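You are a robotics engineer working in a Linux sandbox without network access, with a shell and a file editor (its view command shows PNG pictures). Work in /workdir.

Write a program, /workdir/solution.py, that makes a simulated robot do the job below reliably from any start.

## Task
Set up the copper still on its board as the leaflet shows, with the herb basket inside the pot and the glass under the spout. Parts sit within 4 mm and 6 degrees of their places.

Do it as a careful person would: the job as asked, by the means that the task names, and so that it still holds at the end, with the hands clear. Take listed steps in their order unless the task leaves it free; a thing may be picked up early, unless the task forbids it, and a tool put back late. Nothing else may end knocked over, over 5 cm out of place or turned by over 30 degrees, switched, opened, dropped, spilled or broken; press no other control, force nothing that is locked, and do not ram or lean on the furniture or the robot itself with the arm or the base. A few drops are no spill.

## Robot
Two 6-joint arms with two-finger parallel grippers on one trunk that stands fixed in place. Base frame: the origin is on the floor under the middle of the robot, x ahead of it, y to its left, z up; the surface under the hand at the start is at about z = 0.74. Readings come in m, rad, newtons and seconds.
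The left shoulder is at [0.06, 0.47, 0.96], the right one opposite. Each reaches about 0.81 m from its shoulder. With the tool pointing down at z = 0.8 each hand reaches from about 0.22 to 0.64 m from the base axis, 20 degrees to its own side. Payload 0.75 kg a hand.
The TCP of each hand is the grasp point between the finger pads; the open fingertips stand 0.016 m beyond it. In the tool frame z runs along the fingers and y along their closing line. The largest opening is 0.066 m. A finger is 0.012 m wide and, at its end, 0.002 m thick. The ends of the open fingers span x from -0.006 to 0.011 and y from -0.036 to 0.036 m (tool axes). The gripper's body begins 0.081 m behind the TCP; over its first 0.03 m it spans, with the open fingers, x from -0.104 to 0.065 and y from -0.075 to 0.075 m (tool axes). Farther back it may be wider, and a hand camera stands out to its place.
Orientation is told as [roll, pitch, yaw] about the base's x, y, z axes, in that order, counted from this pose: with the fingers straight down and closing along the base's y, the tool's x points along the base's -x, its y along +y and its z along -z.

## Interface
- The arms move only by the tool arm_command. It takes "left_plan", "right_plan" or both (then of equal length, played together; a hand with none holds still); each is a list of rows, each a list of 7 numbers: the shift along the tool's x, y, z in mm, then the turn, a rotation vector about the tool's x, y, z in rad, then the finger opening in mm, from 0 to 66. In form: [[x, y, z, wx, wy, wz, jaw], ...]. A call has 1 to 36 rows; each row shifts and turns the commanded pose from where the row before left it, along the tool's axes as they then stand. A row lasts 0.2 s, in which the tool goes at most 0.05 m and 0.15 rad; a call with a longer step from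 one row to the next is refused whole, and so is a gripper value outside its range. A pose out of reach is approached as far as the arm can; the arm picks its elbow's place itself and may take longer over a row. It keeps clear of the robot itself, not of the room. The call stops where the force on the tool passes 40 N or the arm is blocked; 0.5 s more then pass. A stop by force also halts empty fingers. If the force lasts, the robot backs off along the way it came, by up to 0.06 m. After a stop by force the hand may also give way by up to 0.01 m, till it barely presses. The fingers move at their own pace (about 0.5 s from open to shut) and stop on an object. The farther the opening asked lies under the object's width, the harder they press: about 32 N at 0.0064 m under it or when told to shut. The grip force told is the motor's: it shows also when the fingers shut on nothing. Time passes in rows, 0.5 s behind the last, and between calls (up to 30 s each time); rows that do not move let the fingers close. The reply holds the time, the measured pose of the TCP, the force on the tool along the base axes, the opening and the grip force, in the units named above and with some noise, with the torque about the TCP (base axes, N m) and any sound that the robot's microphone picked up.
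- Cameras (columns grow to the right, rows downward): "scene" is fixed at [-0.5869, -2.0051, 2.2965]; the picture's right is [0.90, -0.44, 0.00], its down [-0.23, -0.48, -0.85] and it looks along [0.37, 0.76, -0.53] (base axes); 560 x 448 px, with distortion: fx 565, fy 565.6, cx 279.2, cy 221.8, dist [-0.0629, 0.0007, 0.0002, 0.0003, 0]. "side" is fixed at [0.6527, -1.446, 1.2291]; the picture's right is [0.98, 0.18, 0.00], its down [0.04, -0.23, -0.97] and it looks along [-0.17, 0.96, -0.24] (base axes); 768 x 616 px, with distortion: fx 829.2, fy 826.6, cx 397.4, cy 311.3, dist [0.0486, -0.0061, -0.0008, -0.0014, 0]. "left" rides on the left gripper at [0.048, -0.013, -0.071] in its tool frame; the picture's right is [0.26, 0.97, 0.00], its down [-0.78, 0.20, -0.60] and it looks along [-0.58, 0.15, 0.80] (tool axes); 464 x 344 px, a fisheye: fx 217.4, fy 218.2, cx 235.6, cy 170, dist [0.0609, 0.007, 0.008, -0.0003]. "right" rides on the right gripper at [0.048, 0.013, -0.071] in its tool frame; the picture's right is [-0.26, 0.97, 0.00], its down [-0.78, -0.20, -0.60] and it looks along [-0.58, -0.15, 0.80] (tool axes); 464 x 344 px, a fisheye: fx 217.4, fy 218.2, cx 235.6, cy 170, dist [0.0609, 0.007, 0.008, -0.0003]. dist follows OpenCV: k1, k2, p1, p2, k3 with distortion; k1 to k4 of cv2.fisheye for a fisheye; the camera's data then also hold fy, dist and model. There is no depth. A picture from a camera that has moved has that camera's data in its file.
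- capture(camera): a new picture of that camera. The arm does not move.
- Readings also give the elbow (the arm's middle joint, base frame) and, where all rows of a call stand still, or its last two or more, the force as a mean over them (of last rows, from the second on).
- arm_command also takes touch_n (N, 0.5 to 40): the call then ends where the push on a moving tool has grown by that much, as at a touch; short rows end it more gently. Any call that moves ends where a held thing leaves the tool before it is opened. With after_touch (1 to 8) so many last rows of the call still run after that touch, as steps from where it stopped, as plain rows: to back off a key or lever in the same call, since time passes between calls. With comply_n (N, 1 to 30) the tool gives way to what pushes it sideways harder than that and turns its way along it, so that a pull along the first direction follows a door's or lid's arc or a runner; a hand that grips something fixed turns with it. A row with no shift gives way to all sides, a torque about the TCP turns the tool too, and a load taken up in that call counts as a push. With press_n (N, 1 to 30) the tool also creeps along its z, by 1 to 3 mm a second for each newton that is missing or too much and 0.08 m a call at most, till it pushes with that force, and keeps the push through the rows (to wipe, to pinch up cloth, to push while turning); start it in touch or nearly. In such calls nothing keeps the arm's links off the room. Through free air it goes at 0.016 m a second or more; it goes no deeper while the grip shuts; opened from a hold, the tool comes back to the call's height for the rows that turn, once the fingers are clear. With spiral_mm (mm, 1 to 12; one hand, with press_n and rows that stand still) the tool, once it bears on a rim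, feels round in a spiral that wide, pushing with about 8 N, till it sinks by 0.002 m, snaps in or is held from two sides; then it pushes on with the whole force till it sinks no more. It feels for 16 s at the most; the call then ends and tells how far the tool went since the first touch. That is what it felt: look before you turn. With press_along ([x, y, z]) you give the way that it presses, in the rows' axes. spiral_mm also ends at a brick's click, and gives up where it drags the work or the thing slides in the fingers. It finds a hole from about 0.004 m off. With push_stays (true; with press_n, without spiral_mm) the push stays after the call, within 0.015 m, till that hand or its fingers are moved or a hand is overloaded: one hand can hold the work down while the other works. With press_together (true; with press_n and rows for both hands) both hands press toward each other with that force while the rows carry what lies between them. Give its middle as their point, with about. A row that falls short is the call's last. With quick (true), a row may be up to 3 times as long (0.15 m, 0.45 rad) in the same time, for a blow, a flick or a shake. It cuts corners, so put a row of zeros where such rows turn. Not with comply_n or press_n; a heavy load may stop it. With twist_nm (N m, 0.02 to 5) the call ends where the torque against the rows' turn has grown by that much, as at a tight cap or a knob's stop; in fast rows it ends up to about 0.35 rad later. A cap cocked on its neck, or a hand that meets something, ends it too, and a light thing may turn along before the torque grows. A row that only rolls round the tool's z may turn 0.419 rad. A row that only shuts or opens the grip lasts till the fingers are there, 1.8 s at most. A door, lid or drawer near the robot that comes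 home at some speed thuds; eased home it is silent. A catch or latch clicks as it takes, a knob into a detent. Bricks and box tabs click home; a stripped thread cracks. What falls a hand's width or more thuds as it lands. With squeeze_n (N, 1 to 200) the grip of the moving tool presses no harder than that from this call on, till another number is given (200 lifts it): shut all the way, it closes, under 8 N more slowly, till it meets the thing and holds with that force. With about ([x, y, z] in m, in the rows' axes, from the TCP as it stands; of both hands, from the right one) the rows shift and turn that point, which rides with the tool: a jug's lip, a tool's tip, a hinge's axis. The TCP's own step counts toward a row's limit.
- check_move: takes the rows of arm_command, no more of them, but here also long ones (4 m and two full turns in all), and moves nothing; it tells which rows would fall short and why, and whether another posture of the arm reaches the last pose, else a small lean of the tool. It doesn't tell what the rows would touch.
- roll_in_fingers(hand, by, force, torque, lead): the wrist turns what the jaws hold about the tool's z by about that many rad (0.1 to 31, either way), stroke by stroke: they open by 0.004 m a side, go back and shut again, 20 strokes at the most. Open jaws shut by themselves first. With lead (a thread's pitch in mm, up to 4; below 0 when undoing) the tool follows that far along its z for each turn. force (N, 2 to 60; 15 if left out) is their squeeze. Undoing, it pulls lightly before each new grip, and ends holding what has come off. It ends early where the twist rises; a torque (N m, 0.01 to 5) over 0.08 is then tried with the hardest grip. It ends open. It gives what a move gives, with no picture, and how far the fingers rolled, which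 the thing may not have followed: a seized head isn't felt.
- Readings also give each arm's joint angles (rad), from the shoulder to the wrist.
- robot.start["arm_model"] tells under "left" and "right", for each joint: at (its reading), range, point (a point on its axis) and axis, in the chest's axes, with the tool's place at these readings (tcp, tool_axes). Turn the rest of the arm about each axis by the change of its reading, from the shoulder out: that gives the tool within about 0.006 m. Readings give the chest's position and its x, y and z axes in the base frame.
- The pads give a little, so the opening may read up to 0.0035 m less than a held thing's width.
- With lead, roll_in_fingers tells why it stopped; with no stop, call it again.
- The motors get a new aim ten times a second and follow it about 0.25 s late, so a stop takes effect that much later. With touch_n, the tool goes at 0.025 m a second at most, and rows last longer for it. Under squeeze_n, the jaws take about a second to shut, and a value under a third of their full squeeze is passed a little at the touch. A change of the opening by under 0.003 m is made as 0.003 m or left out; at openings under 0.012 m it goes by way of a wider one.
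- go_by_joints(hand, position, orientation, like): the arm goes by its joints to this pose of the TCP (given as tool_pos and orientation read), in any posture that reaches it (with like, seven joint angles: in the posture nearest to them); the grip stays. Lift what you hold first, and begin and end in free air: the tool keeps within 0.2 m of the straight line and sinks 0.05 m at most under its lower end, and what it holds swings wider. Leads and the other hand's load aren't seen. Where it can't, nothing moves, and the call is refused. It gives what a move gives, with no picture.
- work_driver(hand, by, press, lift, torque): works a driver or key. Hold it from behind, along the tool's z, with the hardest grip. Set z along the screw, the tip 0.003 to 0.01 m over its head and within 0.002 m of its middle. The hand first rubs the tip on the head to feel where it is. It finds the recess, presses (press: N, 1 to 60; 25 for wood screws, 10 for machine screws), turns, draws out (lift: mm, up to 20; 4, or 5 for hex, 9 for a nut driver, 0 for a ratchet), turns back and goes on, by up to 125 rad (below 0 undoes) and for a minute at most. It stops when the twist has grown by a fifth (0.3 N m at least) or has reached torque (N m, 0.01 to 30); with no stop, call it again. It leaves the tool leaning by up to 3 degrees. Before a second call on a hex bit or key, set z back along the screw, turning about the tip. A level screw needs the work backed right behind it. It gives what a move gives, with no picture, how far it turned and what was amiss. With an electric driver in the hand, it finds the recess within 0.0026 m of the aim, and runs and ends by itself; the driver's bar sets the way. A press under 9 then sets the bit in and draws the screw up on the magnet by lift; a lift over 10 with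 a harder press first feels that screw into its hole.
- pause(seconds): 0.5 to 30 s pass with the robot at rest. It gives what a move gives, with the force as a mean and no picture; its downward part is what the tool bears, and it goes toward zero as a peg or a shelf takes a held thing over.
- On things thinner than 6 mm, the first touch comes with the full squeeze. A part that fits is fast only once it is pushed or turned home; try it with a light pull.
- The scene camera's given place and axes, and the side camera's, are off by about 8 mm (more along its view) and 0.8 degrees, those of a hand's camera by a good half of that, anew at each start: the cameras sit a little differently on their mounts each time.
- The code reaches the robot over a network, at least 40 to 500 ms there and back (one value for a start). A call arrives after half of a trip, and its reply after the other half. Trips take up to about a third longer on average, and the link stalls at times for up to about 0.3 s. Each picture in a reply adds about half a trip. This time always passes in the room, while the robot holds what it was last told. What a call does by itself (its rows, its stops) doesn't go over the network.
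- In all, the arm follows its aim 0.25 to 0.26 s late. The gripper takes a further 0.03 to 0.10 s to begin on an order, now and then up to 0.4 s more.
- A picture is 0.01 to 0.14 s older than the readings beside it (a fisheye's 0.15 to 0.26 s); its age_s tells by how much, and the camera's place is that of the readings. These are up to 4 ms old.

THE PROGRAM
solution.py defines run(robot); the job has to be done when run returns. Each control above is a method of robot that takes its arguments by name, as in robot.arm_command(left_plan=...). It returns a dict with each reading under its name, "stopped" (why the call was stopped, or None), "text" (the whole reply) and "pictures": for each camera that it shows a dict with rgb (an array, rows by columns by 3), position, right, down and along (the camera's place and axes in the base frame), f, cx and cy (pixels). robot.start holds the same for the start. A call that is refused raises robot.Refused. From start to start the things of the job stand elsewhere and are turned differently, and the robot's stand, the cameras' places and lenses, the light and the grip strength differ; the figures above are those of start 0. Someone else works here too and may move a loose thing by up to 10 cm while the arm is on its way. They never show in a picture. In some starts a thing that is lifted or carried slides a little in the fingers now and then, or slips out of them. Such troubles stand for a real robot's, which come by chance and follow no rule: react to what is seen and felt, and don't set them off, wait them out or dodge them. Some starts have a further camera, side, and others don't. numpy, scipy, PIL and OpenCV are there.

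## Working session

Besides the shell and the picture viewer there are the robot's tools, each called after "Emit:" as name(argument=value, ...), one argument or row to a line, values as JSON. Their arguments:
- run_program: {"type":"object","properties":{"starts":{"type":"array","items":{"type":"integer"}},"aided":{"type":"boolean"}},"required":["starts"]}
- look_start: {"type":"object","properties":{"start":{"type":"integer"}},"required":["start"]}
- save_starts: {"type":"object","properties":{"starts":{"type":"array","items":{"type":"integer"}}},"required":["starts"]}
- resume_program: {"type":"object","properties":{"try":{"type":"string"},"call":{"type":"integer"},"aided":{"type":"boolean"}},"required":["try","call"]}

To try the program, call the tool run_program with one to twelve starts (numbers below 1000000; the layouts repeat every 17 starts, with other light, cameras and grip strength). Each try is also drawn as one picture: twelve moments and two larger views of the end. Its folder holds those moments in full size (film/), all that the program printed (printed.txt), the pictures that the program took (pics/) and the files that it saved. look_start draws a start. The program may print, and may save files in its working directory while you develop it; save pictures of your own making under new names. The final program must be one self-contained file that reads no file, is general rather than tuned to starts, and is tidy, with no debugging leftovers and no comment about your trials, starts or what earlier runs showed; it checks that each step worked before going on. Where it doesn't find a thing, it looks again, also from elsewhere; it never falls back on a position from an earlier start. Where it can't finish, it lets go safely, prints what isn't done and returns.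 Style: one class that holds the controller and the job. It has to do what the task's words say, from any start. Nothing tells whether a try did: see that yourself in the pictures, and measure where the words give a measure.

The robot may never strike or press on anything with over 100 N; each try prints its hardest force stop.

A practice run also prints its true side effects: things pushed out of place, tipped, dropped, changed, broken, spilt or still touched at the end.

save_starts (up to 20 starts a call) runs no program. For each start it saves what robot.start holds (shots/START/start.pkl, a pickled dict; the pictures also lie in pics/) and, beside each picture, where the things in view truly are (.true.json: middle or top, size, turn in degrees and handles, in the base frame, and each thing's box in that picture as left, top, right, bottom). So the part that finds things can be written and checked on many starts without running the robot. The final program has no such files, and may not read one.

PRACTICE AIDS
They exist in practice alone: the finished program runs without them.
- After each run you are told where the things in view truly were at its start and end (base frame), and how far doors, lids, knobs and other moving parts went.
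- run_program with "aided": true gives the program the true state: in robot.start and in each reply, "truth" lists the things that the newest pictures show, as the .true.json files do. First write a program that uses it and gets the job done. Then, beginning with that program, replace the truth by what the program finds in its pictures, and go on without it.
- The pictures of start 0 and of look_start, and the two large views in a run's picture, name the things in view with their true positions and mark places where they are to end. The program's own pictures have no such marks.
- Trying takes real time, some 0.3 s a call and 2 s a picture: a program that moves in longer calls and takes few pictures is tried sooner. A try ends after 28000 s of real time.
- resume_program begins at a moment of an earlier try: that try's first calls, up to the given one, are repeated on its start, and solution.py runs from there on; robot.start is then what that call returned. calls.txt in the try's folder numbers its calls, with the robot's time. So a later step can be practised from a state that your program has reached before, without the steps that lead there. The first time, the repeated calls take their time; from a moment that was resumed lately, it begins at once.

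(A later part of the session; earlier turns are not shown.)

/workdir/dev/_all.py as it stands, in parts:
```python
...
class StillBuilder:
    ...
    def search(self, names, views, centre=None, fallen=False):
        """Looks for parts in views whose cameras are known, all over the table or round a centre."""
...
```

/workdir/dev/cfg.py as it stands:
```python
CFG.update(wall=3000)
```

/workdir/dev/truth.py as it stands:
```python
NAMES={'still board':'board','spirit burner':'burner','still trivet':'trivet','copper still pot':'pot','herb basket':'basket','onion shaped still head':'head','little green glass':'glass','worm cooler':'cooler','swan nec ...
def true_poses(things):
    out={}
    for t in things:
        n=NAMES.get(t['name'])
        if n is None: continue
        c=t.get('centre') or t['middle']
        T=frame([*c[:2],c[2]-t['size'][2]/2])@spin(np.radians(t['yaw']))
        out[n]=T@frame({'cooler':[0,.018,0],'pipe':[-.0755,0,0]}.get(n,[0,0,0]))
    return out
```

```bash
cd /workdir; cat src/2_parts.py src/5_grasps.py
```

```text
# ---------------------------------------------------------------- the parts
# Each part's frame lies in the middle of its foot, z up.

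POT_AT, COOLER_AT, GLASS_AT = (-78.2, 18.1), (81.9, 18.0), (81.9, -55.3)
LEGS = [(46 * np.cos(a), 46 * np.sin(a)) for a in np.radians([90, 210, 330])]
PIPE_SPAN = 160

SHAPES = {
    "board": shape(
        slab(300, 180, 18, 3),
        ring(25.5, 27.8, 18, 23.8, at=POT_AT),
        *[ring(4.4, 7.7, 18, 25.8, at=np.add(POT_AT, leg)) for leg in LEGS],
        ring(19.4, 21.8, 18, 23.8, at=GLASS_AT),
        turned([(0, 18), (33.7, 18), (33.7, 25.9), (16.6, 36.1), (16.5, 40), (21.3, 57.7), (14.8, 81.5), (23, 82.5),
                (44.3, 90.9), (44.3, 100), (0, 100)], at=COOLER_AT),
        ring(41.4, 43.3, 100, 116, at=COOLER_AT, arc=(-79, 259))),
    "burner": shape(turned([(0, 0), (23.4, 0), (24.1, 1.2), *curve([(24.1, 20.7), (20.1, 26), (15, 28.8), (7, 29.3)]),
                            (7, 35.3), (2.9, 35.3), (2.9, 42), (0, 42)])),
    "trivet": shape(ring(42.3, 49.9, 54.4, 66), *[rod(3.3, 0, 54.4, at=leg) for leg in LEGS]),
    "pot": shape(turned([(0, 0), *curve([(40.9, 0), (53.7, 10), (59.3, 24), (60.4, 38), (57.2, 52), (48, 66),
                                         (35.6, 76.2), (26.4, 80.4)]), (26.4, 104), (24.6, 104)],
                        hidden=[(24.6, 55), (0, 55)])),
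    "basket": shape(turned([(0, 0), (23.2, 0), (23.2, 38.2), (27.2, 38.2), (27.2, 39.4), (20.5, 39.4)],
                           hidden=[(20.5, 2), (0, 2)]),
                    turned([(2.2, 34), (2.2, 46), (4.1, 46), (7, 48.3), (7, 61.7), (4.9, 64), (0, 64)],
                           hidden=[(0, 2), (2.2, 2)])),
    "head": shape(turned([(28, 0), (30.1, 0), *curve([(30.1, 16), (38.6, 25), (40.2, 38), (37.1, 51), (25.5, 63),
                                                      (16.2, 73), (10.7, 79.5)]), (10.7, 102), (7.7, 102)],
                         hidden=[(7.7, 70), (0, 70), (0, 45), (28, 40)])),
    "glass": shape(turned([(0, 0), (18, 0), (21.8, 55)], hidden=[(20, 55), (16.5, 7), (0, 7)])),
    "cooler": shape(turned([(0, 0), (39.8, 0), (39.8, 69.5), (41.3, 72.2), (36.7, 72.2)], hidden=[(37, 55), (0, 55)]),
                    turned([(9, 75), (9, 97), (7, 97)], hidden=[(7, 55), (9, 55)]),
                    tube(curve([(0, -39, 9.9), (0, -50, 9.9), (0, -60, 9.7), (0, -67, 8.6), (0, -72.9, 4.9)], 4),
                         3.5, 3.5)),
    "pipe": shape(turned([(11.8, 74.5), (14.7, 74.5), (14.7, 92.8), (8.6, 103.2), (6.5, 116), (6, 116.2), (6, 136),
                          (3.5, 136)], hidden=[(3.5, 106), (0, 106), (0, 90), (11.8, 90)]),
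                  tube(curve([(4, 0, 108), (25, 0, 115.4), (50, 0, 117), (75, 0, 110.8), (100, 0, 100.4),
                              (125, 0, 84.8), (149.7, 0, 60), (160, 0, 36), (PIPE_SPAN, 0, 18)], 10), 7.3, 4.7),
                  turned([(0, 0), (4.8, 0), (4.8, 18)], hidden=[(4, 22), (0, 22)], at=(PIPE_SPAN, 0))),
    "thermometer": shape(turned([(0, 29.7), (15.2, 29.7), (17, 32.2), (17, 40.6), (16, 42), (0, 42)]),
                         turned([(0, 0), (1.2, 0), (2.2, 3.5), (2.2, 29.7), (0, 29.7)])),
    "holder": shape(turned([(0, 0), (20, 0), (20, 4.5), (8.8, 4.5), (8.8, 27), (0, 27)])),
    "rest": shape(slab(220, 60, 12, 3), rod(10.6, 12, 102, at=(-80, 0)), ring(6.3, 13, 12, 24.2, at=(80, 0))),
}

COLOUR_OF = {"board": "dark wood", "rest": "pale wood", "pot": "copper", "cooler": "copper", "head": "copper",
             "pipe": "copper", "trivet": "iron", "basket": "brass", "burner": "brass", "glass": "green",
             "holder": "pale wood", "thermometer": "white"}
# After what turn about its upright a part looks the same again; the others are round.
PERIOD = {"board": 2 * np.pi, "rest": 2 * np.pi, "pipe": 2 * np.pi, "cooler": 2 * np.pi, "trivet": 2 * np.pi / 3}
LONG = ("board", "rest", "pipe")
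PIPE_ON_REST = 12 * MM
SPOUT_BACK = np.array([(0, -48, 15), (0, -58, 15), (0, -68, 13.5)]) * MM


def turns_of(name, step):
    period = PERIOD.get(name, 2 * np.pi)
    return np.arange(0, period - 1e-6, step)


def middle_of(name):
    return (SHAPES[name].low + SHAPES[name].high) / 2


def laid(name, turn):
    """The pose of a part that is turned by a rotation vector and lies on the table, its middle over the origin."""
    pose = frame(axes=rotation(turn)) @ frame(-middle_of(name))
    return raised(pose, TABLE - apply(pose, SHAPES[name].cloud)[:, 2].min())


def stances(name, fallen):
    """The ways in which a part stands on the table, or else may lie there after a fall."""
    if not fallen:
        foot = frame(UP * (TABLE + PIPE_ON_REST * (name == "pipe")))
        return [foot @ spin(angle) for angle in turns_of(name, 6 * DEG)[:None if name in LONG else 1]]
    if name == "pipe":
        return [spin(angle) @ laid(name, [side * np.pi / 2, 0, 0])
                for side in (1, -1) for angle in turns_of(name, 0.17)]
    return [laid(name, [np.pi, 0, 0])] + [spin(angle) @ laid(name, [tilt * DEG, 0, 0])
                                          for tilt in (-40, -65, -90, -115, -140) for angle in np.arange(0, 6.28, 0.35)]


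# A thermometer that has toppled may hide its white dial: it lies on the dial, on the rim, or on rim and tip.
TOPPLED = {"thermometer": [np.array([spin(angle) @ laid("thermometer", [tilt * DEG, 0, 0]) for angle in angles])
                           for tilt, angles in ((180, [0]), (90, np.arange(0, 6.28, 0.35)),
                                                (64, np.arange(0, 6.28, 0.35)))]}


# ---------------------------------------------------------------- grasps and viewpoints

PAD = np.array([3, 0, 9]) * MM  # where in the tool frame a part is gripped
BACK_OFF = 0.05
HOVER = 0.018
LEAST_RELEASE = 0.005  # the least by which the fingers open to let go
GRAZE = -0.0025  # the shapes are generous, so this much overlap will do as a last resort
STOPOVER_COST = 2.0
TABLE_EDGE = 0.22
AZIMUTHS = np.arange(0, 360, 7.5) * DEG
FINE_TURNS = np.arange(0, 360, 3.75) * DEG
TILTS = np.arange(-15, 91, 7.5) * DEG
RESCUE = 1.5  # the cost of a grasp that is meant for a part that has fallen over


def grasp_at(point, axes):
    return frame(np.array(point) * MM, axes) @ frame(-PAD)


def upright_grasps(height, width, cost=0.0, round_part=True, azimuths=AZIMUTHS, tilts=TILTS):
    """Grasps on an upright cylinder. Those of one kind are the same grasp if the part is turned."""
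    return [(grasp_at((0, 0, height), aimed(azimuth, tilt)), width, (height, tilt, round_part or azimuth), cost)
            for azimuth in azimuths for tilt in tilts]


def rescue_grasps(height, width):
    """Grasps on a cylinder from its side and from its foot."""
    return upright_grasps(height, width, RESCUE, azimuths=AZIMUTHS[::2], tilts=np.arange(60, 181, 15) * DEG)


def ring_grasps(radius, height, width, tilts=TILTS):
    """Grasps across the wall of a ring that stands on three legs."""
    return [(grasp_at((radius * np.cos(angle), radius * np.sin(angle), height), aimed(angle + side * np.pi / 2, tilt)),
             width, (tilt, side, i % (len(AZIMUTHS) // 3)), min(0.5 * tilt ** 2, RESCUE))
            for i, angle in enumerate(AZIMUTHS) for side in (1, -1) for tilt in tilts]


def rim_grasps(radius, height, width):
    """Grasps on the upper and lower face of a ring, from outside."""
    on_edge = [rotation([0, 0, side * np.pi / 2]) for side in (1, -1)]
    return [(grasp_at((radius * np.cos(angle), radius * np.sin(angle), height),
                      aimed(angle + np.pi + slant * DEG, np.pi / 2) @ roll), width, (slant, k, i % 8, "rim"), RESCUE)
            for i, angle in enumerate(AZIMUTHS[::2]) for slant in (-35, 0, 35) for k, roll in enumerate(on_edge)]


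def bar_grasps(point, slope, width, cost):
    """Grasps on a bar that runs along x and rises by `slope` degrees."""
    bar, grasps = np.array([np.cos(slope * DEG), 0, np.sin(slope * DEG)]), []
    for azimuth in AZIMUTHS[::2]:
        for tilt in TILTS[TILTS > 0]:
            along = aimed(azimuth, tilt)[:, 2]
            for side in (1, -1):
                closing = side * unit(np.cross(along, bar))
                if abs(along @ bar) < 0.93:
                    grasps.append((grasp_at(point, np.c_[np.cross(closing, along), closing, along]), width,
                                   (tilt, azimuth, side, point[0]), cost + 0.4 * (along @ bar) ** 2))
    return grasps


def tippings(radius, angle):
    """A round foot tipped over its edge, in eight directions."""
    edge = frame([radius * MM, 0, 0])
    tipped = edge @ frame(axes=rotation([0, angle * DEG, 0])) @ inverse(edge)
    return [spin(way) @ tipped @ spin(-way) for way in np.arange(8) * np.pi / 4]


def part(name, grasps, mass, centre, support, seat, entry, leads=((0, 0, 0),), play=8, tips=()):
    """A part goes `entry` deep into its seat, its `leads` first. Each finger stands `play` off before it shuts.

    Where there is no room for the hand, it may be let go in one of the poses `tips`, from which it rights itself.
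    """
    frames, widths, kinds, costs = zip(*grasps)
    index = {kind: i for i, kind in enumerate(dict.fromkeys(kinds))}
    widths = np.array(widths) * MM
    return SimpleNamespace(
        name=name, frames=np.array(frames), width=widths, opening=np.minimum(widths + 2 * play * MM, OPEN),
        kind=np.array([index[kind] for kind in kinds]), cost=np.array(costs, float), checked=False, mass=mass,
        centre=np.array(centre) * MM, support=support, seat=np.array(seat) * MM, entry=entry * MM,
        leads=np.array(leads) * MM, tips=[np.eye(4), *tips])


PARTS = {entry.name: entry for entry in [  # in the order of the leaflet
    part("burner", upright_grasps(20, 47.8) + upright_grasps(24, 47.8, 0.5) + rescue_grasps(10, 47.8),
         0.08, (0, 0, 15), "board", (*POT_AT, 18), 6, play=6),
    part("trivet", ring_grasps(46, 60.5, 8) + ring_grasps(46, 57, 8, np.radians([120, 150, 180]))
         + rim_grasps(46, 60.2, 11.6),
         0.12, (0, 0, 52), "board", (*POT_AT, 18), 8, [(*leg, 0) for leg in LEGS]),
    part("pot", upright_grasps(93, 53) + rescue_grasps(95, 53), 0.25, (0, 0, 42), "trivet", (0, 0, 58), 8),
    part("basket", upright_grasps(57, 14) + rescue_grasps(17, 46.4), 0.03, (0, 0, 25), "pot", (0, 0, 66), 38),
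    part("head", upright_grasps(92, 21) + rescue_grasps(94, 21), 0.12, (0, 0, 42), "pot", (0, 0, 92), 13.5),
    part("glass", upright_grasps(44, 41.2) + upright_grasps(51, 42, 0.3, azimuths=FINE_TURNS) + rescue_grasps(12, 37.6),
         0.04, (0, 0, 24), "board", (*GLASS_AT, 18), 6, play=6, tips=tippings(18, 8) + tippings(18, 13)),
    part("cooler", upright_grasps(90, 17.8, round_part=False),
         0.25, (0, -2, 35), "board", (*COOLER_AT, 100), 16, [(0, 20, 0), (0, -20, 0)]),
    part("pipe", bar_grasps((52, 0, 116.8), -7, 13.2, 0) + bar_grasps((28, 0, 116), 10, 13.9, 0.7)
         + bar_grasps((85, 0, 107.1), -22, 12.3, 0.7) + bar_grasps((125, 0, 84.8), -38, 11.2, 3 * RESCUE)
         + upright_grasps(84, 29.4, 2 * RESCUE, False, np.radians([60, 75, 90, 105, 120, 240, 255, 270, 285, 300]),
                          np.arange(15, 136, 15) * DEG),
         0.07, (55, 0, 92), "head", (0, 0, 12), 17, [(0, 0, 74.5), (PIPE_SPAN, 0, 0)]),
    part("thermometer", upright_grasps(36.5, 34) + rescue_grasps(12, 4.4),
         0.02, (0, 0, 35), "pipe", (0, 0, 116), 20, play=6),
]}
# What has to come off before a part can be moved.
COVERS = {"burner": ["trivet"], "trivet": ["pot"], "pot": ["head", "basket"], "basket": ["head"], "head": ["pipe"],
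          "cooler": ["pipe"], "pipe": ["thermometer"]}


def backed(tool, distance=BACK_OFF):
    return tool @ frame(-UP * distance)


def same_turns(name):
    """The turns about its upright that leave a part as it is."""
    return [spin(angle) for angle in (np.arange(0, 6.28, PERIOD[name]) if name in PERIOD else FINE_TURNS)]


def best_of_kind(name, costs):
    """For each grasp, the least cost among those of its kind."""
    kinds = PARTS[name].kind
    least = np.full(kinds.max() + 1, np.inf)
    np.minimum.at(least, kinds, costs)
    return least[kinds]


def graspable(name):
    """A part's grasps, with those ruled out in which the hand would meet the part itself."""
    grasps, cloud = PARTS[name], SHAPES[name].cloud
    if not grasps.checked:
        for i, tool in enumerate(grasps.frames):
            way_in = [hand_room(backed(tool, back), grasps.opening[i], cloud) for back in (0, 0.012, 0.025)]
            if hand_room(tool, grasps.width[i] + 4 * MM, cloud) < 0 or min(way_in) < 2 * MM:
                grasps.cost[i] = np.inf
        grasps.checked = True
    return grasps


def free_air(points, fence=0.70):
    """The least distance of points from the table, the robot's platform and the leaflet's stand."""
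    x, y, z = points.T
    leaflet = np.maximum(0.87 * (fence + 0.55 * (z - TABLE) - x), np.abs(y) - 0.42)
    return min(z.min() - TABLE, np.maximum(x - 0.22, z - 0.91).min(), leaflet.min(), 0.84 - x.max())


def free_spots(name, scene):
    """Points on the table with room for a part."""
    radius = np.abs([SHAPES[name].low[:2], SHAPES[name].high[:2]]).max() * (0.75 if name == "pipe" else 1)
    spots = np.mgrid[0.3:0.67:0.02, -0.44:0.45:0.02, TABLE:1:1].reshape(3, -1).T
    clear = cKDTree(scene[:, :2]).query(spots[:, :2])[0] - radius
    return spots[(clear > 0.015) & (spots[:, 0] - radius > TABLE_EDGE + 0.01)]


def arm_cloud(hand, tool, width, step=3):
    """Points on the surface of a whole arm."""
    chain = linkage(hand, joints_for(hand, tool))
    links = np.r_[np.linspace(SHOULDER[hand], chain.elbow, 12), np.linspace(chain.elbow, chain.wrist, 16)]
    around = unit(np.delete(np.indices((3, 3, 3)).reshape(3, -1).T - 1.0, 13, 0)) * LINK_RADIUS
    return np.concatenate([(links[:, None] + around).reshape(-1, 3)]
                          + [apply(pose, model.cloud[::step]) for model, pose in hand_pieces(tool, width)])


def room(hand, tool, width, scene, load=None):
    """The least distance of a hand, its forearm and its load (a shape and its pose in the hand) from all else."""
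    least = min(hand_room(tool, width, scene), free_air(apply(tool, finger_corners(width)), 0.8),
                free_air(apply(tool, PALM_CORNERS)))
    high = scene[scene[:, 2] > 0.9]
    if len(high):
        chain = linkage(hand, joints_for(hand, tool))
        along = chain.wrist - chain.elbow
        nearest = chain.elbow + np.outer(np.clip((high - chain.elbow) @ along / FOREARM ** 2, 0, 1.05), along)
        least = min(least, np.linalg.norm(high - nearest, axis=1).min() - LINK_RADIUS)
    if load:
        model, pose = load[0], tool @ load[1]
        local = apply(inverse(pose), scene)
        local = local[((local > model.low - 0.03) & (local < model.high + 0.03)).all(1)]
        least = min(least, distance_to(model, local).min(initial=0.03), free_air(apply(pose, model.cloud[::4]), 0.8))
    return least


def viewpoints(mount, target, distances):
    """Tool frames from which the camera has a target over the fingers, and the ways in which it then looks."""
    axes = np.array([aimed(azimuth, tilt) for azimuth in AZIMUTHS[::2] for tilt in TILTS[2::2]])
    rays = [mount[:3, :3] @ unit(np.array([side, up, 1])) for side, up in ((-0.5, -0.62), (0, -0.4), (0.5, -0.62))]
    axes, ways = np.tile(axes, (len(rays), 1, 1)), np.concatenate([axes @ ray for ray in rays])
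    tools = np.tile(np.eye(4), (len(distances), len(axes), 1, 1))
    tools[..., :3, :3] = axes
    tools[..., :3, 3] = target - np.multiply.outer(distances, ways) - axes @ mount[:3, 3]
    return tools.reshape(-1, 4, 4), np.tile(ways, (len(distances), 1)), np.repeat(distances, len(axes))
```

```bash
cd /workdir; cat dev/tail_log.py; cat dev/lg.sh; ls runs | awk -F_ '{print $1}' | sort | uniq -c | tail -12; grep -n "lower" runs/026_start107/printed.txt | tail -5
```

```text
import pickle,time,os,traceback,resource,faulthandler
from sys import exit
np.set_printoptions(precision=1,suppress=True,linewidth=200)
exec(open('/workdir/dev/truth.py').read())
CFG=dict(resume=None,until=None)
exec(open('/workdir/dev/cfg.py').read())
LOG=open('log.txt','w',buffering=1); T0=time.time(); os.makedirs('v',exist_ok=True); os.makedirs('st',exist_ok=True)
faulthandler.enable(LOG)
class Tap:
    def __init__(s,r): s.r=r; s.start=r.start; s.n=0; s.Refused=r.Refused; s.truth={}; s.fresh={}; s.t=0; s.take(r.start)
    def take(s,r):
        s.t=r.get('t',s.t)
        if r.get('pictures') and 'truth' in r:
            P=true_poses(r['truth']); s.fresh={NAMES[t['name']]:(t,P[NAMES[t['name']]]) for t in r['truth'] if t['name'] in NAMES}; s.moved(); s.truth.update(s.fresh)
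    def moved(s):
        B=getattr(StillBuilder,'me',None)
        for n,(t,P) in s.fresh.items():
            if n in s.truth and B and (n!=getattr(B,'active',None) or not getattr(B,'touched',0)):
                t0,P0=s.truth[n]; d=np.array(t['centre'])-t0['centre']
                if np.linalg.norm(d)>.0015 or abs(t['tilt']-t0['tilt'])>2: say('   MOVED',n,V(d),'yaw',t['yaw']-t0['yaw'],'tilt',t['tilt'])
    def __getattr__(s,k):
        def f(**a):
            r=getattr(s.r,k)(**a); s.n+=1; s.take(r)
            extra=[l for l in r['text'].split('\n') if not l.startswith(('left_','right_','t:','chest','head pan','taken','stops so far')) and 'joints allow' not in l and l.strip()]
            if r.get('stopped') or extra: say('   !!',r.get('stopped'),extra)
            return r
        return f
def say(*a): print(f'{TAP.n} t{TAP.t:.0f}',*a,file=LOG)
def V(x,k=1e3): return '('+' '.join(f'{v*k:.1f}' for v in np.ravel(x))+')'
def wrap(name,before=None,after=None):
    f=getattr(StillBuilder,name)
    def g(B,*a,**k):
        if before: before(B,*a,**k)
        try: r=f(B,*a,**k)
        except Failure as e: say('  FAIL in',name,repr(e)); raise
        if after: after(B,r,*a,**k)
        return r
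    setattr(StillBuilder,name,g)
def tilt_of(T): return np.degrees(np.arccos(-T[2,2]))
def after_look(B,v,hand,names=None):
    n=getattr(B,'active',None); s=f' look {hand[0]} '+' '.join(f"{m[:4]}{'' if f.good else '?'}{f.support*100:.0f}"+(f'/{f.surprise:.0f}' if f.surprise>4.5 else '') for m,f in v.fits.items())
    if n in B.anchor:
        P=B.pose(n)
        if n in B.held_by: s+=f' | grip {V(apply(inverse(B.own_pose(n)),PAD))} w{B.width[B.held_by[n]]*1e3:.1f}'
        if all(m in B.anchor for m in [PARTS[n].support]+['cooler']*(n=='pipe')):
            S=B.seat(n)
            if np.linalg.norm((P-S)[:3,3])<.07: s+=f' | seat {V((P-S)[:3,3])}'+(f' yaw {np.degrees(wrapped(heading(P)-heading(S),PERIOD[n])):.1f}' if n in PERIOD else '')
        s+=f' lean {np.degrees(lean(P)):.1f}'
        if n in TAP.fresh: t,Q=TAP.fresh[n]; s+=f" | true z{Q[2,3]*1e3:.0f} tilt {t['tilt']} d{V((P-Q)[:3,3])}"
    say(s)
    L=dict(v.lens); L['rgb']=cv2.imencode('.png',L['rgb'])[1]
    pickle.dump(dict(lens=L,hand=hand,camera=v.camera,mount=B.mount(hand),poses={m:B.pose(m) for m in B.anchor},tools={h:B.tool(h) for h in HANDS},width=dict(B.width),joints=v.joints,truth=TAP.fresh,fits={m:(f.support,f.count,f.good,f.pose) for m,f in v.fits.items()},active=n),open(f'v/{TAP.n}.pkl','wb'))
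def save(B,tag): pickle.dump(({k:v for k,v in B.__dict__.items() if k not in('robot',)},TAP.n,TAP.truth),open(f'st/{tag}.pkl','wb'))
def before_advance(B,name='review'):
    if getattr(B,'active',None)!=name: B.active=name if name in PARTS else None; B.touched=0; save(B,name); say('=====',name,f'wall {time.time()-T0:.0f}')
    save(B,f'c{TAP.n}')
    if time.time()-T0>CFG.get('wall',2400) or CFG['until']==name: raise SystemExit
def after_drive(B,r,hand,stages,*a,**k):
    e=gap(stages[-1][-1],B.tool(hand)); F=B.reading[hand+'_force']
    if np.linalg.norm(e[:3])>.005 or np.linalg.norm(F)>25 or CFG.get('moves'): say(f'   drive {hand[0]} {len(stages)} err {V(B.tool(hand)[:3,:3]@e[:3])} {np.degrees(np.linalg.norm(e[3:])):.1f}deg F{V(F,1)}')
DR=[]
def before_drive(B,hand,stages,pace=1,learn=True): DR.append(dict(n=TAP.n,hand=hand,q0=B.joints[hand].copy(),want=B.reading_for(hand,stages[-1][-1]),lag=B.lag[hand].copy(),load=B.load_of(hand),own=B.load_of(hand) and B.own_pose(B.load_of(hand)),pace=pace,learn=learn))
def after_drive2(B,r,hand,*a,**k): DR[-1].update(q1=B.joints[hand].copy(),cmd=B.command[hand],F=B.reading[hand+'_force'])
wrap('drive',before_drive,after_drive2)
wrap('look',after=after_look); wrap('advance',before_advance); wrap('review',before_advance); wrap('drive',after=after_drive)
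wrap('pick',lambda B,h,n,i:say('PICK',h,n,f'tilt {tilt_of(B.pose(n)@PARTS[n].frames[i]):.0f} at',V(apply(PARTS[n].frames[i],PAD)),'from',V(B.pose(n)[:3,3],100),'q',V(B.postures(h,B.pose(n)@PARTS[n].frames[i]),1)))
wrap('set_jaw',lambda B,*a,**k:setattr(B,'touched',1),after=lambda B,r,h,o,**k:say(f'  jaw {h[0]} {o*1e3:.0f} -> {B.width[h]*1e3:.1f} F',B.reading[h+'_grip_force']))
wrap('watch',after=lambda B,v,h,t,*a,**k:say(f'  watch az {np.degrees(np.arctan2(v.way[1],v.way[0])):.0f} dip {np.degrees(np.arcsin(-v.way[2])):.0f} d {np.linalg.norm(v.camera[:3,3]-t):.2f}'))
for m in ('insert','lower','set_down','find_again','let_go','survey','recover','inspect','lose','tour','put_away','measure'): wrap(m,lambda B,*a,m=m,**k:say(m.upper(),*[x for x in a if isinstance(x,str)]))
DROPS={}
_send=StillBuilder.send
def send_and_drop(B,hand,aims,**o):
    n=B.load_of(hand)
    if n in DROPS and len(aims)>4:
        if DROPS[n]<=len(aims)-3:
            k=max(DROPS.pop(n),3); why=_send(B,hand,aims[:k])
            if why: return why
            say('   !! None [ TESTDROP z%.0f'%((B.pose(n)[2,3]-TABLE)*1e3),n); B.jaw[hand]=OPEN; _send(B,hand,aims[k:k+3]); B.jaw[hand]=0; _send(B,hand,[B.command[hand]]*4); B.take_control(hand)
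            return 'test drop'
        DROPS[n]-=len(aims)-3
    return _send(B,hand,aims,**o)
StillBuilder.send=send_and_drop
def run(robot):
    global TAP
    if CFG.get('drops'):
        R=np.random.default_rng(int(abs(robot.start['left_tool_pos'][0]*1e4+robot.start['right_tool_pos'][1]*1e8)))
        DROPS.update({str(n):int(R.integers(5,18)) for n in R.choice(CFG.get('among',list(PARTS)),CFG['drops'],replace=False)}); print(DROPS)
    TAP=Tap(robot); B=StillBuilder.me=StillBuilder.__new__(StillBuilder)
    if CFG['resume']:
        D,TAP.n,TAP.truth=pickle.load(open(CFG['resume'],'rb')); B.__dict__.update(dict(suspicion=dict.fromkeys(SHAPES,0.),searches=dict.fromkeys(SHAPES,0),unsafe=np.zeros((0,3)),done=set(),shunned={h:[] for h in HANDS},unproven=set(),mirages={n:[] for n in SHAPES},easy_torque=dict.fromkeys(HANDS,EASY_TORQUE),dead_ends=Counter())); B.__dict__.update(D); B.robot=TAP; B.active=None
        StillBuilder.take_control=lambda *a:None; first=StillBuilder.survey
        def skip(B): StillBuilder.survey=first
        StillBuilder.survey=skip
    else: B.__init__(TAP)
    try: B.build()
    except SystemExit: pass
    except BaseException: traceback.print_exc(file=LOG); print(traceback.format_exc()[-300:])
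    save(B,'end'); pickle.dump(DR,open('st/drives.pkl','wb')); say("END",f"wall {time.time()-T0:.0f} mem {resource.getrusage(0).ru_maxrss//1024}"); print('home:',sum(B.is_home(n) for n in PARTS),f'wall {time.time()-T0:.0f}')
#!/bin/bash
# lg.sh RUN from to [keep-regex]
grep -v "!! None" /workdir/runs/$1/log.txt | awk -v a=$2 -v b=$3 '$1>=a && $1<=b' | python3 -c "
import sys,re
keep=sys.argv[1].split(',')
for l in sys.stdin:
    if ' look ' in l:
        h,*r=l.rstrip().split(' | '); w=h.split(); l=' '.join(w[:1]+w[3:4]+[x for x in w[4:] if not re.match(r'[a-z]{3,4}\??\d',x) or x[:3] in keep])+' '+' '.join(r)
    print(l.rstrip().replace('   ',' ')[:170])
" "$4"
      4 015
      8 016
      1 017
      4 018
      1 019
      1 020
      1 021
      8 022
      8 023
      8 024
      8 025
      8 026
```

```bash
cd /workdir; cat > dev/low1.py <<'EOF'
import re,glob,collections
SUP=dict(burner='boar',trivet='boar',pot='triv',basket='pot',head='pot',glass='boar',cooler='boar',pipe='head',thermometer='pipe')
res=collections.defaultdict(list)
for f in sorted(glob.glob('/workdir/runs/02[2456]_*/log.txt')+glob.glob('/workdir/runs/01[68]_*/log.txt')):
    L=open(f).read().split('\n'); i=0
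    while i<len(L):
        m=re.search(r' LOWER (\w+) (\w+)',L[i])
        if m:
            n=m.group(2); j=i+1; looks=[]
            while j<len(L) and not re.search(r'LET_GO|watch|LOWER|RECOVER',L[j]):
                if ' look ' in L[j]:
                    s=re.search(r' '+SUP[n]+r'\??(\d+)',L[j].split('|')[0]); looks.append(int(s.group(1)) if s else None)
                j+=1
            ok='LET_GO' in L[j] if j<len(L) else False
            for k in range(0,len(looks)-1,2):
                p=[x for x in looks[k:k+2] if x is not None]
                res[n].append((max(p) if p else 100,f.split('/')[-2],L[i].split()[0],ok))
        i+=1
for n,r in res.items(): print(n,len(r),sorted(r)[:6])
EOF
python dev/low1.py; dev/lg.sh 026_start107 655 700 the,pip | cut -c1-150
```

```text
burner 59 [(74, '026_start72', '79', False), (76, '026_start72', '137', True), (77, '024_start54', '96', True), (77, '026_start78', '78', False), (78, '026_start56', '75', True), (78, '026_start72', '79', False)]
trivet 56 [(77, '016_start24', '116', True), (79, '025_start61', '173', True), (80, '026_start73', '209', True), (81, '022_start32', '157', True), (81, '024_start49', '179', False), (81, '024_start54', '165', True)]
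pot 43 [(38, '024_start49', '228', False), (60, '024_start48', '352', True), (68, '022_start22', '199', True), (70, '016_start24', '158', True), (70, '016_start27', '198', True), (74, '016_start17', '193', True)]
basket 170 [(45, '016_start19', '244', False), (45, '016_start19', '276', False), (50, '016_start19', '244', False), (62, '025_start61', '330', False), (67, '024_start54', '345', False), (68, '022_start22', '274', False)]
head 77 [(54, '022_start22', '348', False), (55, '022_start22', '367', False), (56, '022_start22', '380', False), (62, '016_start17', '323', True), (62, '026_start56', '304', True), (63, '026_start56', '304', True)]
glass 43 [(72, '024_start54', '487', True), (72, '026_start72', '434', True), (75, '022_start28', '367', True), (76, '026_start56', '386', True), (77, '022_start22', '447', True), (77, '026_start56', '361', False)]
cooler 133 [(64, '018_start18', '378', True), (65, '018_start18', '378', True), (68, '018_start18', '378', True), (69, '022_start28', '416', False), (71, '024_start54', '526', True), (72, '016_start21', '643', True)]
pipe 99 [(58, '025_start61', '652', True), (60, '025_start61', '652', True), (64, '025_start61', '626', False), (64, '025_start61', '652', True), (67, '026_start73', '586', True), (72, '022_start30', '573', True)]
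thermometer 148 [(30, '026_start107', '656', True), (32, '026_start107', '656', True), (34, '026_start107', '656', True), (80, '024_start58', '843', True), (82, '016_start19', '638', True), (82, '024_start58', '885', True)]
655 r ther92 grip (0.0 2.3 42.7) w32.4 seat (0.2 -0.1 26.2) lean 0.3 true z1062 tilt 1 d(1.7 3.8 0.4)
656 l pipe88 ther90 grip (0.0 2.3 42.7) w32.4 seat (0.3 -0.1 26.1) lean 0.3 true z1062 tilt 1 d(1.8 3.8 0.3)
656 t1214 LOWER right thermometer
658 t1217  MOVED pipe (0.0 -3.0 1.0) yaw 3.0 tilt 8
658 r ther92 grip (0.1 2.6 42.6) w32.4 seat (1.3 0.7 13.3) lean 0.2 true z1049 tilt 1 d(1.8 4.6 0.4)
659 l pipe?30 ther95 grip (0.0 2.5 42.6) w32.4 seat (1.3 0.6 13.2) lean 0.2 true z1049 tilt 1 d(1.8 4.5 0.4)
661 r pipe?32 ther92 grip (0.1 2.7 42.5) w32.4 seat (2.0 -0.9 7.5) lean 0.2 true z1043 tilt 0 d(1.5 4.1 0.6)
662 l pipe?18 ther96 grip (0.1 2.6 42.6) w32.4 seat (2.0 -1.1 7.3) lean 0.3 true z1043 tilt 0 d(1.5 3.9 0.5)
664 r pipe?34 ther93 grip (0.0 2.7 42.6) w32.4 seat (0.2 1.1 -1.4) lean 0.2 true z1034 tilt 1 d(1.7 4.0 0.7)
665 l pipe?24 ther95 grip (0.0 2.6 42.6) w32.4 seat (0.3 1.0 -1.5) lean 0.2 true z1034 tilt 1 d(1.8 4.0 0.7)
665 t1221 LET_GO right thermometer
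666 t1223 jaw r 46 -> 46.4 F 0.0
667 t1223  MOVED pipe (0.0 5.0 -1.0) yaw -3.0 tilt 0
667 r pipe92 ther?13 seat (0.3 1.1 -0.0) lean 0.0 true z740 tilt 180 d(-101.2 -251.0 296.1)
668 t1225  drive r 1 err (3.8 -3.6 1.1) 1.0deg F(9.8 7.3 1.2)
668 t1225 INSPECT thermometer
669 r pipe59 ther?19/5 seat (0.4 1.0 -0.0) lean 0.0 true z740 tilt 180 d(-101.2 -251.0 296.1)
670 l pipe84 ther?19/5 seat (0.4 1.0 -0.0) lean 0.0 true z740 tilt 180 d(-101.2 -251.0 296.1)
672 r pipe85 ther57/5 seat (-9.4 7.2 -0.6) lean 19.5 true z740 tilt 180 d(-110.8 -245.0 295.5)
672 t1228 watch az 50 dip 16 d 0.17
672 t1228 PICK left thermometer tilt 109 at (0.0 0.0 36.5) from (61.4 2.8 103.6) q (0.5 0.8 1.2 2.5 0.9 -2.5)
673 t1235  drive r 1 err (-4.4 4.8 -3.5) 0.5deg F(-5.3 -1.4 -8.7)
676 l pipe93 ther?15 seat (-9.4 7.2 -0.6) lean 19.5 true z740 tilt 180 d(-110.8 -245.0 295.5)
677 l pipe95 ther?29/5 seat (-9.4 7.2 -0.7) lean 19.5 true z740 tilt 180 d(-110.8 -244.9 295.5)
677 t1251 FAIL in pick Lost('the thermometer is not where it was')
677 t1251 FAIL in advance Lost('the thermometer is not where it was')
677 t1251 RECOVER
678 t1253 jaw l 60 -> 60.1 F 0.0
681 t1263 jaw r 66 -> 65.9 F 0.0
681 t1263 LOSE thermometer
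681 t1263 FIND_AGAIN thermometer
683 l pipe75
683 t1269 watch az -70 dip 31 d 0.24
685 l pipe82
685 t1277 watch az 5 dip 31 d 0.41
687 l pipe92
687 t1284 watch az -54 dip 46 d 0.29
689 l pipe74
689 t1296 watch az 6 dip 46 d 0.41
691 t1308  drive r 1 err (3.6 -3.5 0.3) 0.4deg F(6.3 3.1 -2.1)
692 r pipe90
692 t1308 watch az 70 dip 31 d 0.29
694 r pipe89
694 t1311 watch az 54 dip 46 d 0.29
694 t1311 TOUR
697 l pipe94
699 l pipe87
```

```bash
cd /workdir/dev; export OMP_NUM_THREADS=1 OPENBLAS_NUM_THREADS=1; cat q2.py | head -40; cat v.py | head -50; ./lg.sh 026_start107 625 657 the,pip | cut -c1-150
```

```text
from lib import *
from v import load
def state(run,tag):
    B=StillBuilder.__new__(StillBuilder); D,n,T=pickle.load(open(f'/workdir/runs/{run}/st/{tag}.pkl','rb')); B.__dict__.update(D); B.__dict__.setdefault('dead_ends',Counter()); return B
def tl(T): return round(np.degrees(np.arccos(-T[2,2])))
if __name__=='__main__':
  for run,tag,call,n in (('024_start52','c174',169,'trivet'),('024_start49','c365',359,'head')):
    B=state(run,tag); P=load(run,call).d['poses'][n]; B.believe(n,P,spread(1,1)); print(n,P[:3,3],'axis',P[:3,2])
    part=graspable(n); scene=B.clouds([n])
    for h in HANDS:
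        r=part.cost+B.reach_costs(h,n,P@part.frames,HOVER); c=B.hold_costs(h,n,(part.frames,part.opening,part.cost),P,HOVER,scene)
        print(h,len(c),'self-free',np.isfinite(part.cost).sum(),'reach',np.isfinite(r).sum(),'room',np.isfinite(c).sum())
        for i in np.argsort(c)[:min(6,np.isfinite(c).sum())]: print('   ',c[i].round(1),'part tilt',tl(part.frames[i]),'world',tl(P@part.frames[i]),apply(P@part.frames[i],PAD))
        for i in np.argsort(r)[:min(4,np.isfinite(r).sum())]: print('  r',r[i].round(1),'part tilt',tl(part.frames[i]),'world',tl(P@part.frames[i]),apply(P@part.frames[i],PAD),round(room(h,P@part.frames[i],part.opening[i],scene)*1e3,1))
    try: print(B.best_grasp(n))
    except Failure as e: print(e)
from lib import *
# python v.py RUN call[:crop] ...   overlays of the filter's poses
def load(run,c):
    d=pickle.load(open(f'/workdir/runs/{run}/v/{c}.pkl','rb')); L=d['lens']; L['rgb']=cv2.imdecode(L['rgb'],1)
    v=make_view(L); v.camera=d['camera']; v.d=d; return v
def draw(v,s=2,names=None,dots=True,label=''):
    d=v.d; back=inverse(v.camera); items=[]
    if dots:
      for n,P in d['poses'].items():
        if names and n not in names: continue
        others=[(SHAPES[m],back@Q,.0003) for m,Q in d['poses'].items() if m!=n]
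        p,_=visible_edges(v,SHAPES[n],back@P,others,4.0)
        items.append((apply(back@P,p),(0,255,0) if n!=d['active'] else (255,0,255)))
    return overlay(v,items,s,label)
def crop(v,im,s,point,half):
    u=project(v.lens,apply(inverse(v.camera),np.array(point))); H,W=im.shape[:2]
    x,y=int(W-u[0]*s),int(H-u[1]*s); x=np.clip(x,half,W-half); y=np.clip(y,half,H-half)
    return im[y-half:y+half,x-half:x+half].copy()
if __name__=='__main__':
    run=sys.argv[1]; ims=[]
    for a in sys.argv[2:]:
        a=a.split(':'); v=load(run,a[0].rstrip('n')); dots=not a[0].endswith('n')
        if len(a)==1: ims.append(draw(v,1.5,dots=dots,label=a[0]))
        else:
            s=float(a[3]) if len(a)>3 else 3; P=v.d['poses'][a[1]]
            im=crop(v,draw(v,s,dots=dots),s,apply(P,UP*float(a[2])*MM),250); ims.append(cv2.putText(im,a[0],(5,20),0,.55,(0,255,255),2))
    cols=3 if ims[0].shape[1]<600 else 2
    while len(ims)%cols and len(ims)>cols: ims.append(0*ims[0])
    cv2.imwrite('/workdir/dev/a.png',np.concatenate([np.concatenate(ims[i:i+cols],1) for i in range(0,len(ims),cols)]))
627 r ther90 grip (-0.0 2.2 42.7) w32.4 seat (-0.8 -1.1 29.2) lean 0.1 true z1064 tilt 0 d(0.7 3.6 1.3)
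630 l pipe89 ther91 grip (-0.0 2.1 42.7) w32.4 seat (1.0 -2.0 31.4) lean 0.4 true z1067 tilt 0 d(1.5 3.9 0.6)
630 t1178 watch az -6 dip -10 d 0.21
633 r ther92 grip (-0.0 2.2 42.7) w32.4 seat (-0.5 -0.1 26.9) lean 0.1 true z1062 tilt 1 d(1.0 3.8 1.0)
634 l pipe91 ther88 grip (-0.0 2.2 42.7) w32.4 seat (-0.4 -0.2 26.8) lean 0.1 true z1062 tilt 1 d(1.1 3.7 0.9)
634 t1181 LOWER right thermometer
635 t1183  drive r 1 err (3.3 -0.9 6.4) 0.9deg F(15.0 10.3 -0.3)
636 r ther94 grip (0.0 2.4 42.6) w32.4 seat (3.5 -0.4 20.6) lean 0.8 true z1056 tilt 0 d(2.0 4.6 0.7)
637 l pipe90 ther93 grip (0.0 2.4 42.7) w32.4 seat (3.5 -0.6 20.5) lean 0.7 true z1056 tilt 0 d(2.0 4.3 0.7)
639 r ther92 grip (0.0 2.3 42.7) w32.4 seat (4.2 -1.4 25.5) lean 0.7 true z1061 tilt 0 d(1.7 4.5 0.7)
642 l pipe90 ther76 grip (0.0 2.3 42.7) w32.4 seat (4.9 -1.9 28.0) lean 0.7 true z1064 tilt 0 d(1.3 4.1 0.2)
642 t1196 watch az -81 dip 4 d 0.21
644 r ther91 grip (0.0 2.3 42.7) w32.4 seat (0.3 0.2 28.1) lean 0.2 true z1063 tilt 0 d(0.8 4.1 1.3)
645 l pipe90 ther76 grip (0.0 2.4 42.7) w32.4 seat (0.6 0.2 28.0) lean 0.1 true z1063 tilt 0 d(1.0 4.1 1.2)
645 t1198 LOWER right thermometer
646 t1200  drive r 1 err (2.9 -1.5 6.0) 0.8deg F(7.1 4.7 0.5)
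647 r ther92 grip (0.0 2.5 42.6) w32.4 seat (2.8 -0.8 20.5) lean 0.9 true z1056 tilt 0 d(1.2 4.1 0.7)
648 l pipe90 ther86 grip (0.0 2.7 42.6) w32.4 seat (3.0 -0.8 20.4) lean 0.7 true z1056 tilt 0 d(1.4 4.1 0.5)
650 r ther91 grip (0.0 2.4 42.7) w32.4 seat (4.1 -1.7 28.2) lean 1.1 true z1064 tilt 0 d(1.5 4.2 0.4)
653 l pipe87 ther93 grip (-0.0 2.3 42.7) w32.4 seat (5.0 -2.7 29.7) lean 1.2 true z1065 tilt 1 d(2.4 4.2 0.9)
653 t1213 watch az -6 dip -10 d 0.21
655 r ther92 grip (0.0 2.3 42.7) w32.4 seat (0.2 -0.1 26.2) lean 0.3 true z1062 tilt 1 d(1.7 3.8 0.4)
656 l pipe88 ther90 grip (0.0 2.3 42.7) w32.4 seat (0.3 -0.1 26.1) lean 0.3 true z1062 tilt 1 d(1.8 3.8 0.3)
656 t1214 LOWER right thermometer
```

```bash
cd /workdir; cat > dev/low2.py <<'EOF'
import re,glob,collections
cnt=collections.Counter()
for f in sorted(glob.glob('/workdir/runs/02[2456]_*/log.txt')):
    L=open(f).read().split('\n'); i=0; seq=[]
    while i<len(L):
        m=re.search(r' LOWER (\w+) (\w+)',L[i])
        if m:
            n=m.group(2); j=i+1; looks=[]
            s0=[re.search(r'seat (\([^)]*\))',l) for l in L[i-2:i]]; s0=[s.group(1) for s in s0 if s]
            while j<len(L) and not re.search(r'LET_GO|watch|LOWER|RECOVER',L[j]):
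                if ' look ' in L[j]:
                    s=re.search(r'seat (\([^)]*\)).*lean ([\d.]+)',L[j]); looks.append(s and s.group(1)+s.group(2))
                j+=1
            ok='LET_GO' in L[j] if j<len(L) else False
            cnt[n,ok]+=1
            if not ok: print(f.split('/')[-2],L[i].split()[0],n,m.group(1)[0],s0[-1:],looks[1::2])
        i+=1
print(sorted(cnt.items()))
EOF
python dev/low2.py
```

```text
022_start22 274 basket l ['(0.6 -0.5 42.6)'] ['(0.9 0.6 35.1)0.8', '(2.4 0.0 35.9)1.2', '(3.6 -0.4 51.2)1.6']
022_start22 348 head l ['(-0.2 0.0 15.6)'] ['(0.5 -0.5 15.1)0.3', '(0.4 -2.3 21.2)0.4']
022_start22 367 head l ['(0.3 0.5 16.5)'] ['(1.2 1.0 15.2)0.9', '(1.3 0.6 23.5)1.2']
022_start22 380 head l ['(0.4 -0.7 17.6)'] ['(1.2 -0.3 15.1)0.4']
022_start28 233 basket l ['(-0.2 0.3 39.7)'] ['(-0.1 -1.6 33.0)0.8', '(0.5 -1.7 33.0)1.0', '(1.6 -4.0 46.3)0.2']
022_start28 416 cooler r ['(-0.1 -0.0 18.8)'] ['(-0.4 -0.5 9.9)0.2', '(-0.2 -0.8 1.8)0.6', '(-0.3 1.3 21.1)0.8']
022_start30 327 glass r ['(0.5 -0.2 10.7)'] ['(1.2 2.7 5.2)1.9', '(0.5 4.1 12.7)2.8']
022_start30 352 glass r ['(0.3 0.6 8.7)'] ['(3.6 -0.9 3.8)3.4', '(4.8 1.0 15.3)4.8']
022_start32 196 pot l ['(0.3 -0.1 12.4)'] ['(0.1 1.0 3.6)0.3', '(0.4 2.5 20.5)1.0']
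022_start32 301 head r ['(-0.3 0.6 18.3)'] ['(1.3 1.0 13.7)0.3', '(1.7 2.0 22.6)0.3']
022_start32 315 head r ['(-0.1 0.6 16.0)'] ['(0.9 1.8 13.4)0.9', '(3.4 2.7 23.4)0.4']
022_start33 262 basket l ['(-0.5 0.4 40.9)'] ['(-1.3 0.9 35.0)1.7', '(-1.6 0.9 33.9)4.3', '(0.1 -0.4 45.8)3.0']
022_start38 88 burner l ['(-0.5 0.3 6.6)'] ['(3.7 -2.3 5.9)2.9', '(3.5 -2.1 12.6)2.9']
022_start38 117 burner l ['(-0.5 -0.1 9.6)'] ['(1.4 -1.2 3.6)1.8', '(0.6 -0.5 10.1)3.9']
024_start48 132 burner r ['(-0.3 -0.6 6.5)'] ['(0.6 1.8 4.6)1.3', '(-1.5 0.4 11.4)0.8']
024_start48 161 burner r ['(-0.2 -0.1 8.8)'] ['(-0.8 -0.5 4.3)3.9', '(0.2 0.7 14.3)3.6']
024_start48 177 burner r ['(-0.3 -0.0 8.9)'] ['(-0.8 0.5 3.4)5.5']
024_start49 179 trivet l ['(-0.1 -0.4 8.9)'] ['(-0.1 -0.9 4.7)2.0', '(-0.5 0.1 9.5)1.7']
024_start49 228 pot l ['(-0.8 -0.1 11.4)'] ['(1.8 -3.4 4.8)0.3', '(2.6 -3.5 17.5)0.3']
024_start50 505 pipe r ['(-0.7 -0.8 18.1)'] ['(-2.1 -3.0 10.9)1.9', '(-2.0 -4.5 21.2)1.7']
024_start51 241 trivet l ['(-0.6 -0.1 12.3)'] ['(1.0 -1.3 7.2)0.6', '(-0.1 -0.2 10.4)0.6']
024_start51 254 trivet l ['(-0.4 -0.5 10.7)'] ['(0.9 -1.2 7.0)0.6', '(1.6 -2.0 18.2)0.7']
024_start51 581 pipe r ['(-0.2 -0.7 20.6)'] ['(-1.4 -1.3 10.0)1.2', '(-1.8 -1.1 4.8)0.9', '(-3.1 0.6 -0.2)1.7', '(-0.8 -0.1 23.5)0.7']
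024_start54 345 basket r ['(0.2 0.6 42.2)'] ['(-1.4 1.0 35.0)2.6', '(-3.0 1.0 34.8)4.3', '(0.0 0.4 45.1)2.4']
024_start54 358 basket r ['(0.5 0.1 42.7)'] ['(-2.0 0.8 34.8)2.5', '(-1.5 0.2 34.9)1.5', '(-0.2 -0.8 43.9)0.3']
024_start58 507 cooler l ['(-0.6 -0.1 17.6)'] ['(0.1 -0.1 11.8)1.4', '(0.3 1.1 11.0)1.2', '(0.1 0.5 23.9)1.1']
024_start58 523 cooler l ['(0.2 -0.2 17.7)'] ['(0.2 0.1 11.5)1.0', '(0.3 1.0 10.1)0.6', '(0.5 0.6 23.7)0.7']
024_start58 538 cooler l ['(-0.3 -0.2 20.3)'] ['(0.3 0.7 12.0)0.7', '(-0.2 0.7 3.2)0.4']
024_start58 604 cooler l ['(0.0 0.5 16.8)'] ['(-0.6 0.5 9.0)1.1', '(-2.1 -0.3 22.4)1.7']
024_start58 614 cooler l ['(-0.2 0.1 19.8)'] ['(0.4 0.5 9.0)0.4', '(0.1 0.1 8.7)0.5', '(-0.3 -0.9 22.0)0.6']
024_start58 630 cooler l ['(-0.5 -0.1 18.5)'] ['(-0.7 0.9 8.8)0.6', '(-0.6 1.2 3.8)0.5']
024_start58 659 cooler l ['(-0.3 0.2 17.9)'] ['(-0.0 -0.0 10.1)0.3', '(-0.7 -0.1 4.8)0.3', '(-2.1 -1.0 24.0)0.4']
025_start55 228 trivet r ['(0.7 -0.2 11.3)'] ['(0.5 0.8 5.8)0.3', '(0.2 0.3 14.4)0.2']
025_start56 198 trivet l ['(1.2 -0.6 14.1)'] ['(0.5 -1.8 7.7)0.5', '(0.1 -2.5 16.7)0.7']
025_start56 250 trivet l ['(-1.1 -1.2 18.2)'] ['(8.6 -4.0 16.1)7.1', '(10.3 -6.0 17.5)7.8']
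025_start60 207 trivet l ['(0.6 -0.3 12.0)'] ['(0.7 -0.9 5.4)0.6', '(2.4 -3.7 18.2)0.6']
025_start61 330 basket l ['(-0.8 0.1 40.3)'] ['(-2.5 5.3 34.3)4.6', '(-2.7 2.2 41.8)2.8']
025_start61 626 pipe r ['(-0.6 -0.4 19.6)'] ['(1.9 0.4 16.6)0.4', '(2.5 0.2 30.0)0.3']
026_start107 109 trivet l ['(0.3 0.4 15.4)'] ['(1.6 -2.1 8.1)0.5', '(1.3 -1.2 10.1)0.2']
026_start107 418 cooler r ['(-0.5 0.5 20.7)'] ['(-3.2 5.3 17.8)0.2', '(-2.8 6.2 23.0)0.1']
026_start107 428 cooler r ['(0.2 -0.5 18.8)'] ['(-3.6 4.7 16.7)0.2', '(-3.7 7.7 25.2)0.8']
026_start107 451 cooler r ['(-0.3 0.4 19.2)'] ['(2.5 -0.8 17.5)0.3']
026_start107 634 thermometer r ['(-0.4 -0.2 26.8)'] ['(3.5 -0.6 20.5)0.7', '(4.9 -1.9 28.0)0.7']
026_start107 645 thermometer r ['(0.6 0.2 28.0)'] ['(3.0 -0.8 20.4)0.7', '(5.0 -2.7 29.7)1.2']
026_start56 173 pot l ['(-0.3 -0.4 10.7)'] ['(0.3 0.6 3.5)0.5', '(-0.6 1.4 13.3)0.9']
026_start56 361 glass l ['(-0.7 0.2 9.4)'] ['(-1.4 0.0 4.1)1.3', '(-0.5 -1.2 14.3)0.7']
026_start56 514 pipe l ['(-0.9 1.6 19.0)'] ['(0.1 0.4 13.2)1.1', '(-0.2 0.2 22.3)0.9']
026_start72 79 burner l ['(0.2 -0.1 11.5)'] ['(1.7 -1.1 6.0)0.6', '(2.6 -1.0 15.0)0.3']
026_start72 95 burner l ['(0.4 0.0 11.4)'] ['(2.4 -2.5 5.0)2.0', '(3.0 -3.5 16.0)0.6']
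026_start72 116 burner l ['(0.0 -1.0 12.1)'] ['(1.8 -2.9 4.9)1.3']
026_start72 376 head l ['(-0.2 -0.3 18.2)'] ['(0.0 0.3 14.7)0.3', '(1.4 -0.6 21.5)0.3']
026_start73 119 burner r ['(0.0 -0.6 11.4)'] ['(3.8 1.5 5.7)0.8', '(1.5 1.0 10.6)0.9']
026_start77 195 basket l ['(-0.1 0.8 40.4)'] ['(-0.2 0.6 34.3)0.3', '(-0.4 -0.8 28.9)0.7', '(-0.7 -1.1 13.8)1.2', '(0.9 -1.7 3.9)1.2', '(2.9 -1.3 46.7)1.5']
026_start77 219 basket l ['(-0.0 0.3 41.0)'] ['(-3.0 1.7 28.6)0.6', '(-4.0 1.5 46.6)0.6']
026_start78 78 burner r ['(0.2 0.2 9.1)'] ['(1.1 1.6 3.9)1.1', '(1.5 0.4 12.6)0.5']
026_start78 238 basket l ['(0.6 -0.4 40.7)'] ['(0.6 0.1 29.7)1.2', '(-0.5 -1.1 24.3)1.5', '(-0.4 -1.2 10.7)1.3', '(0.4 -1.9 4.1)0.9', '(0.6 -3.5 48.9)0.3']
026_start90 275 head l ['(0.4 -0.7 15.9)'] ['(-0.3 -0.3 14.8)0.7', '(1.8 0.3 21.4)2.0']
[(('basket', False), 9), (('basket', True), 27), (('burner', False), 10), (('burner', True), 32), (('cooler', False), 11), (('cooler', True), 23), (('glass', False), 3), (('glass', True), 25), (('head', False), 7), (('head', True), 24), (('pipe', False), 4), (('pipe', True), 21), (('pot', False), 3), (('pot', True), 29), (('thermometer', False), 2), (('thermometer', True), 38), (('trivet', False), 8), (('trivet', True), 29)]
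```

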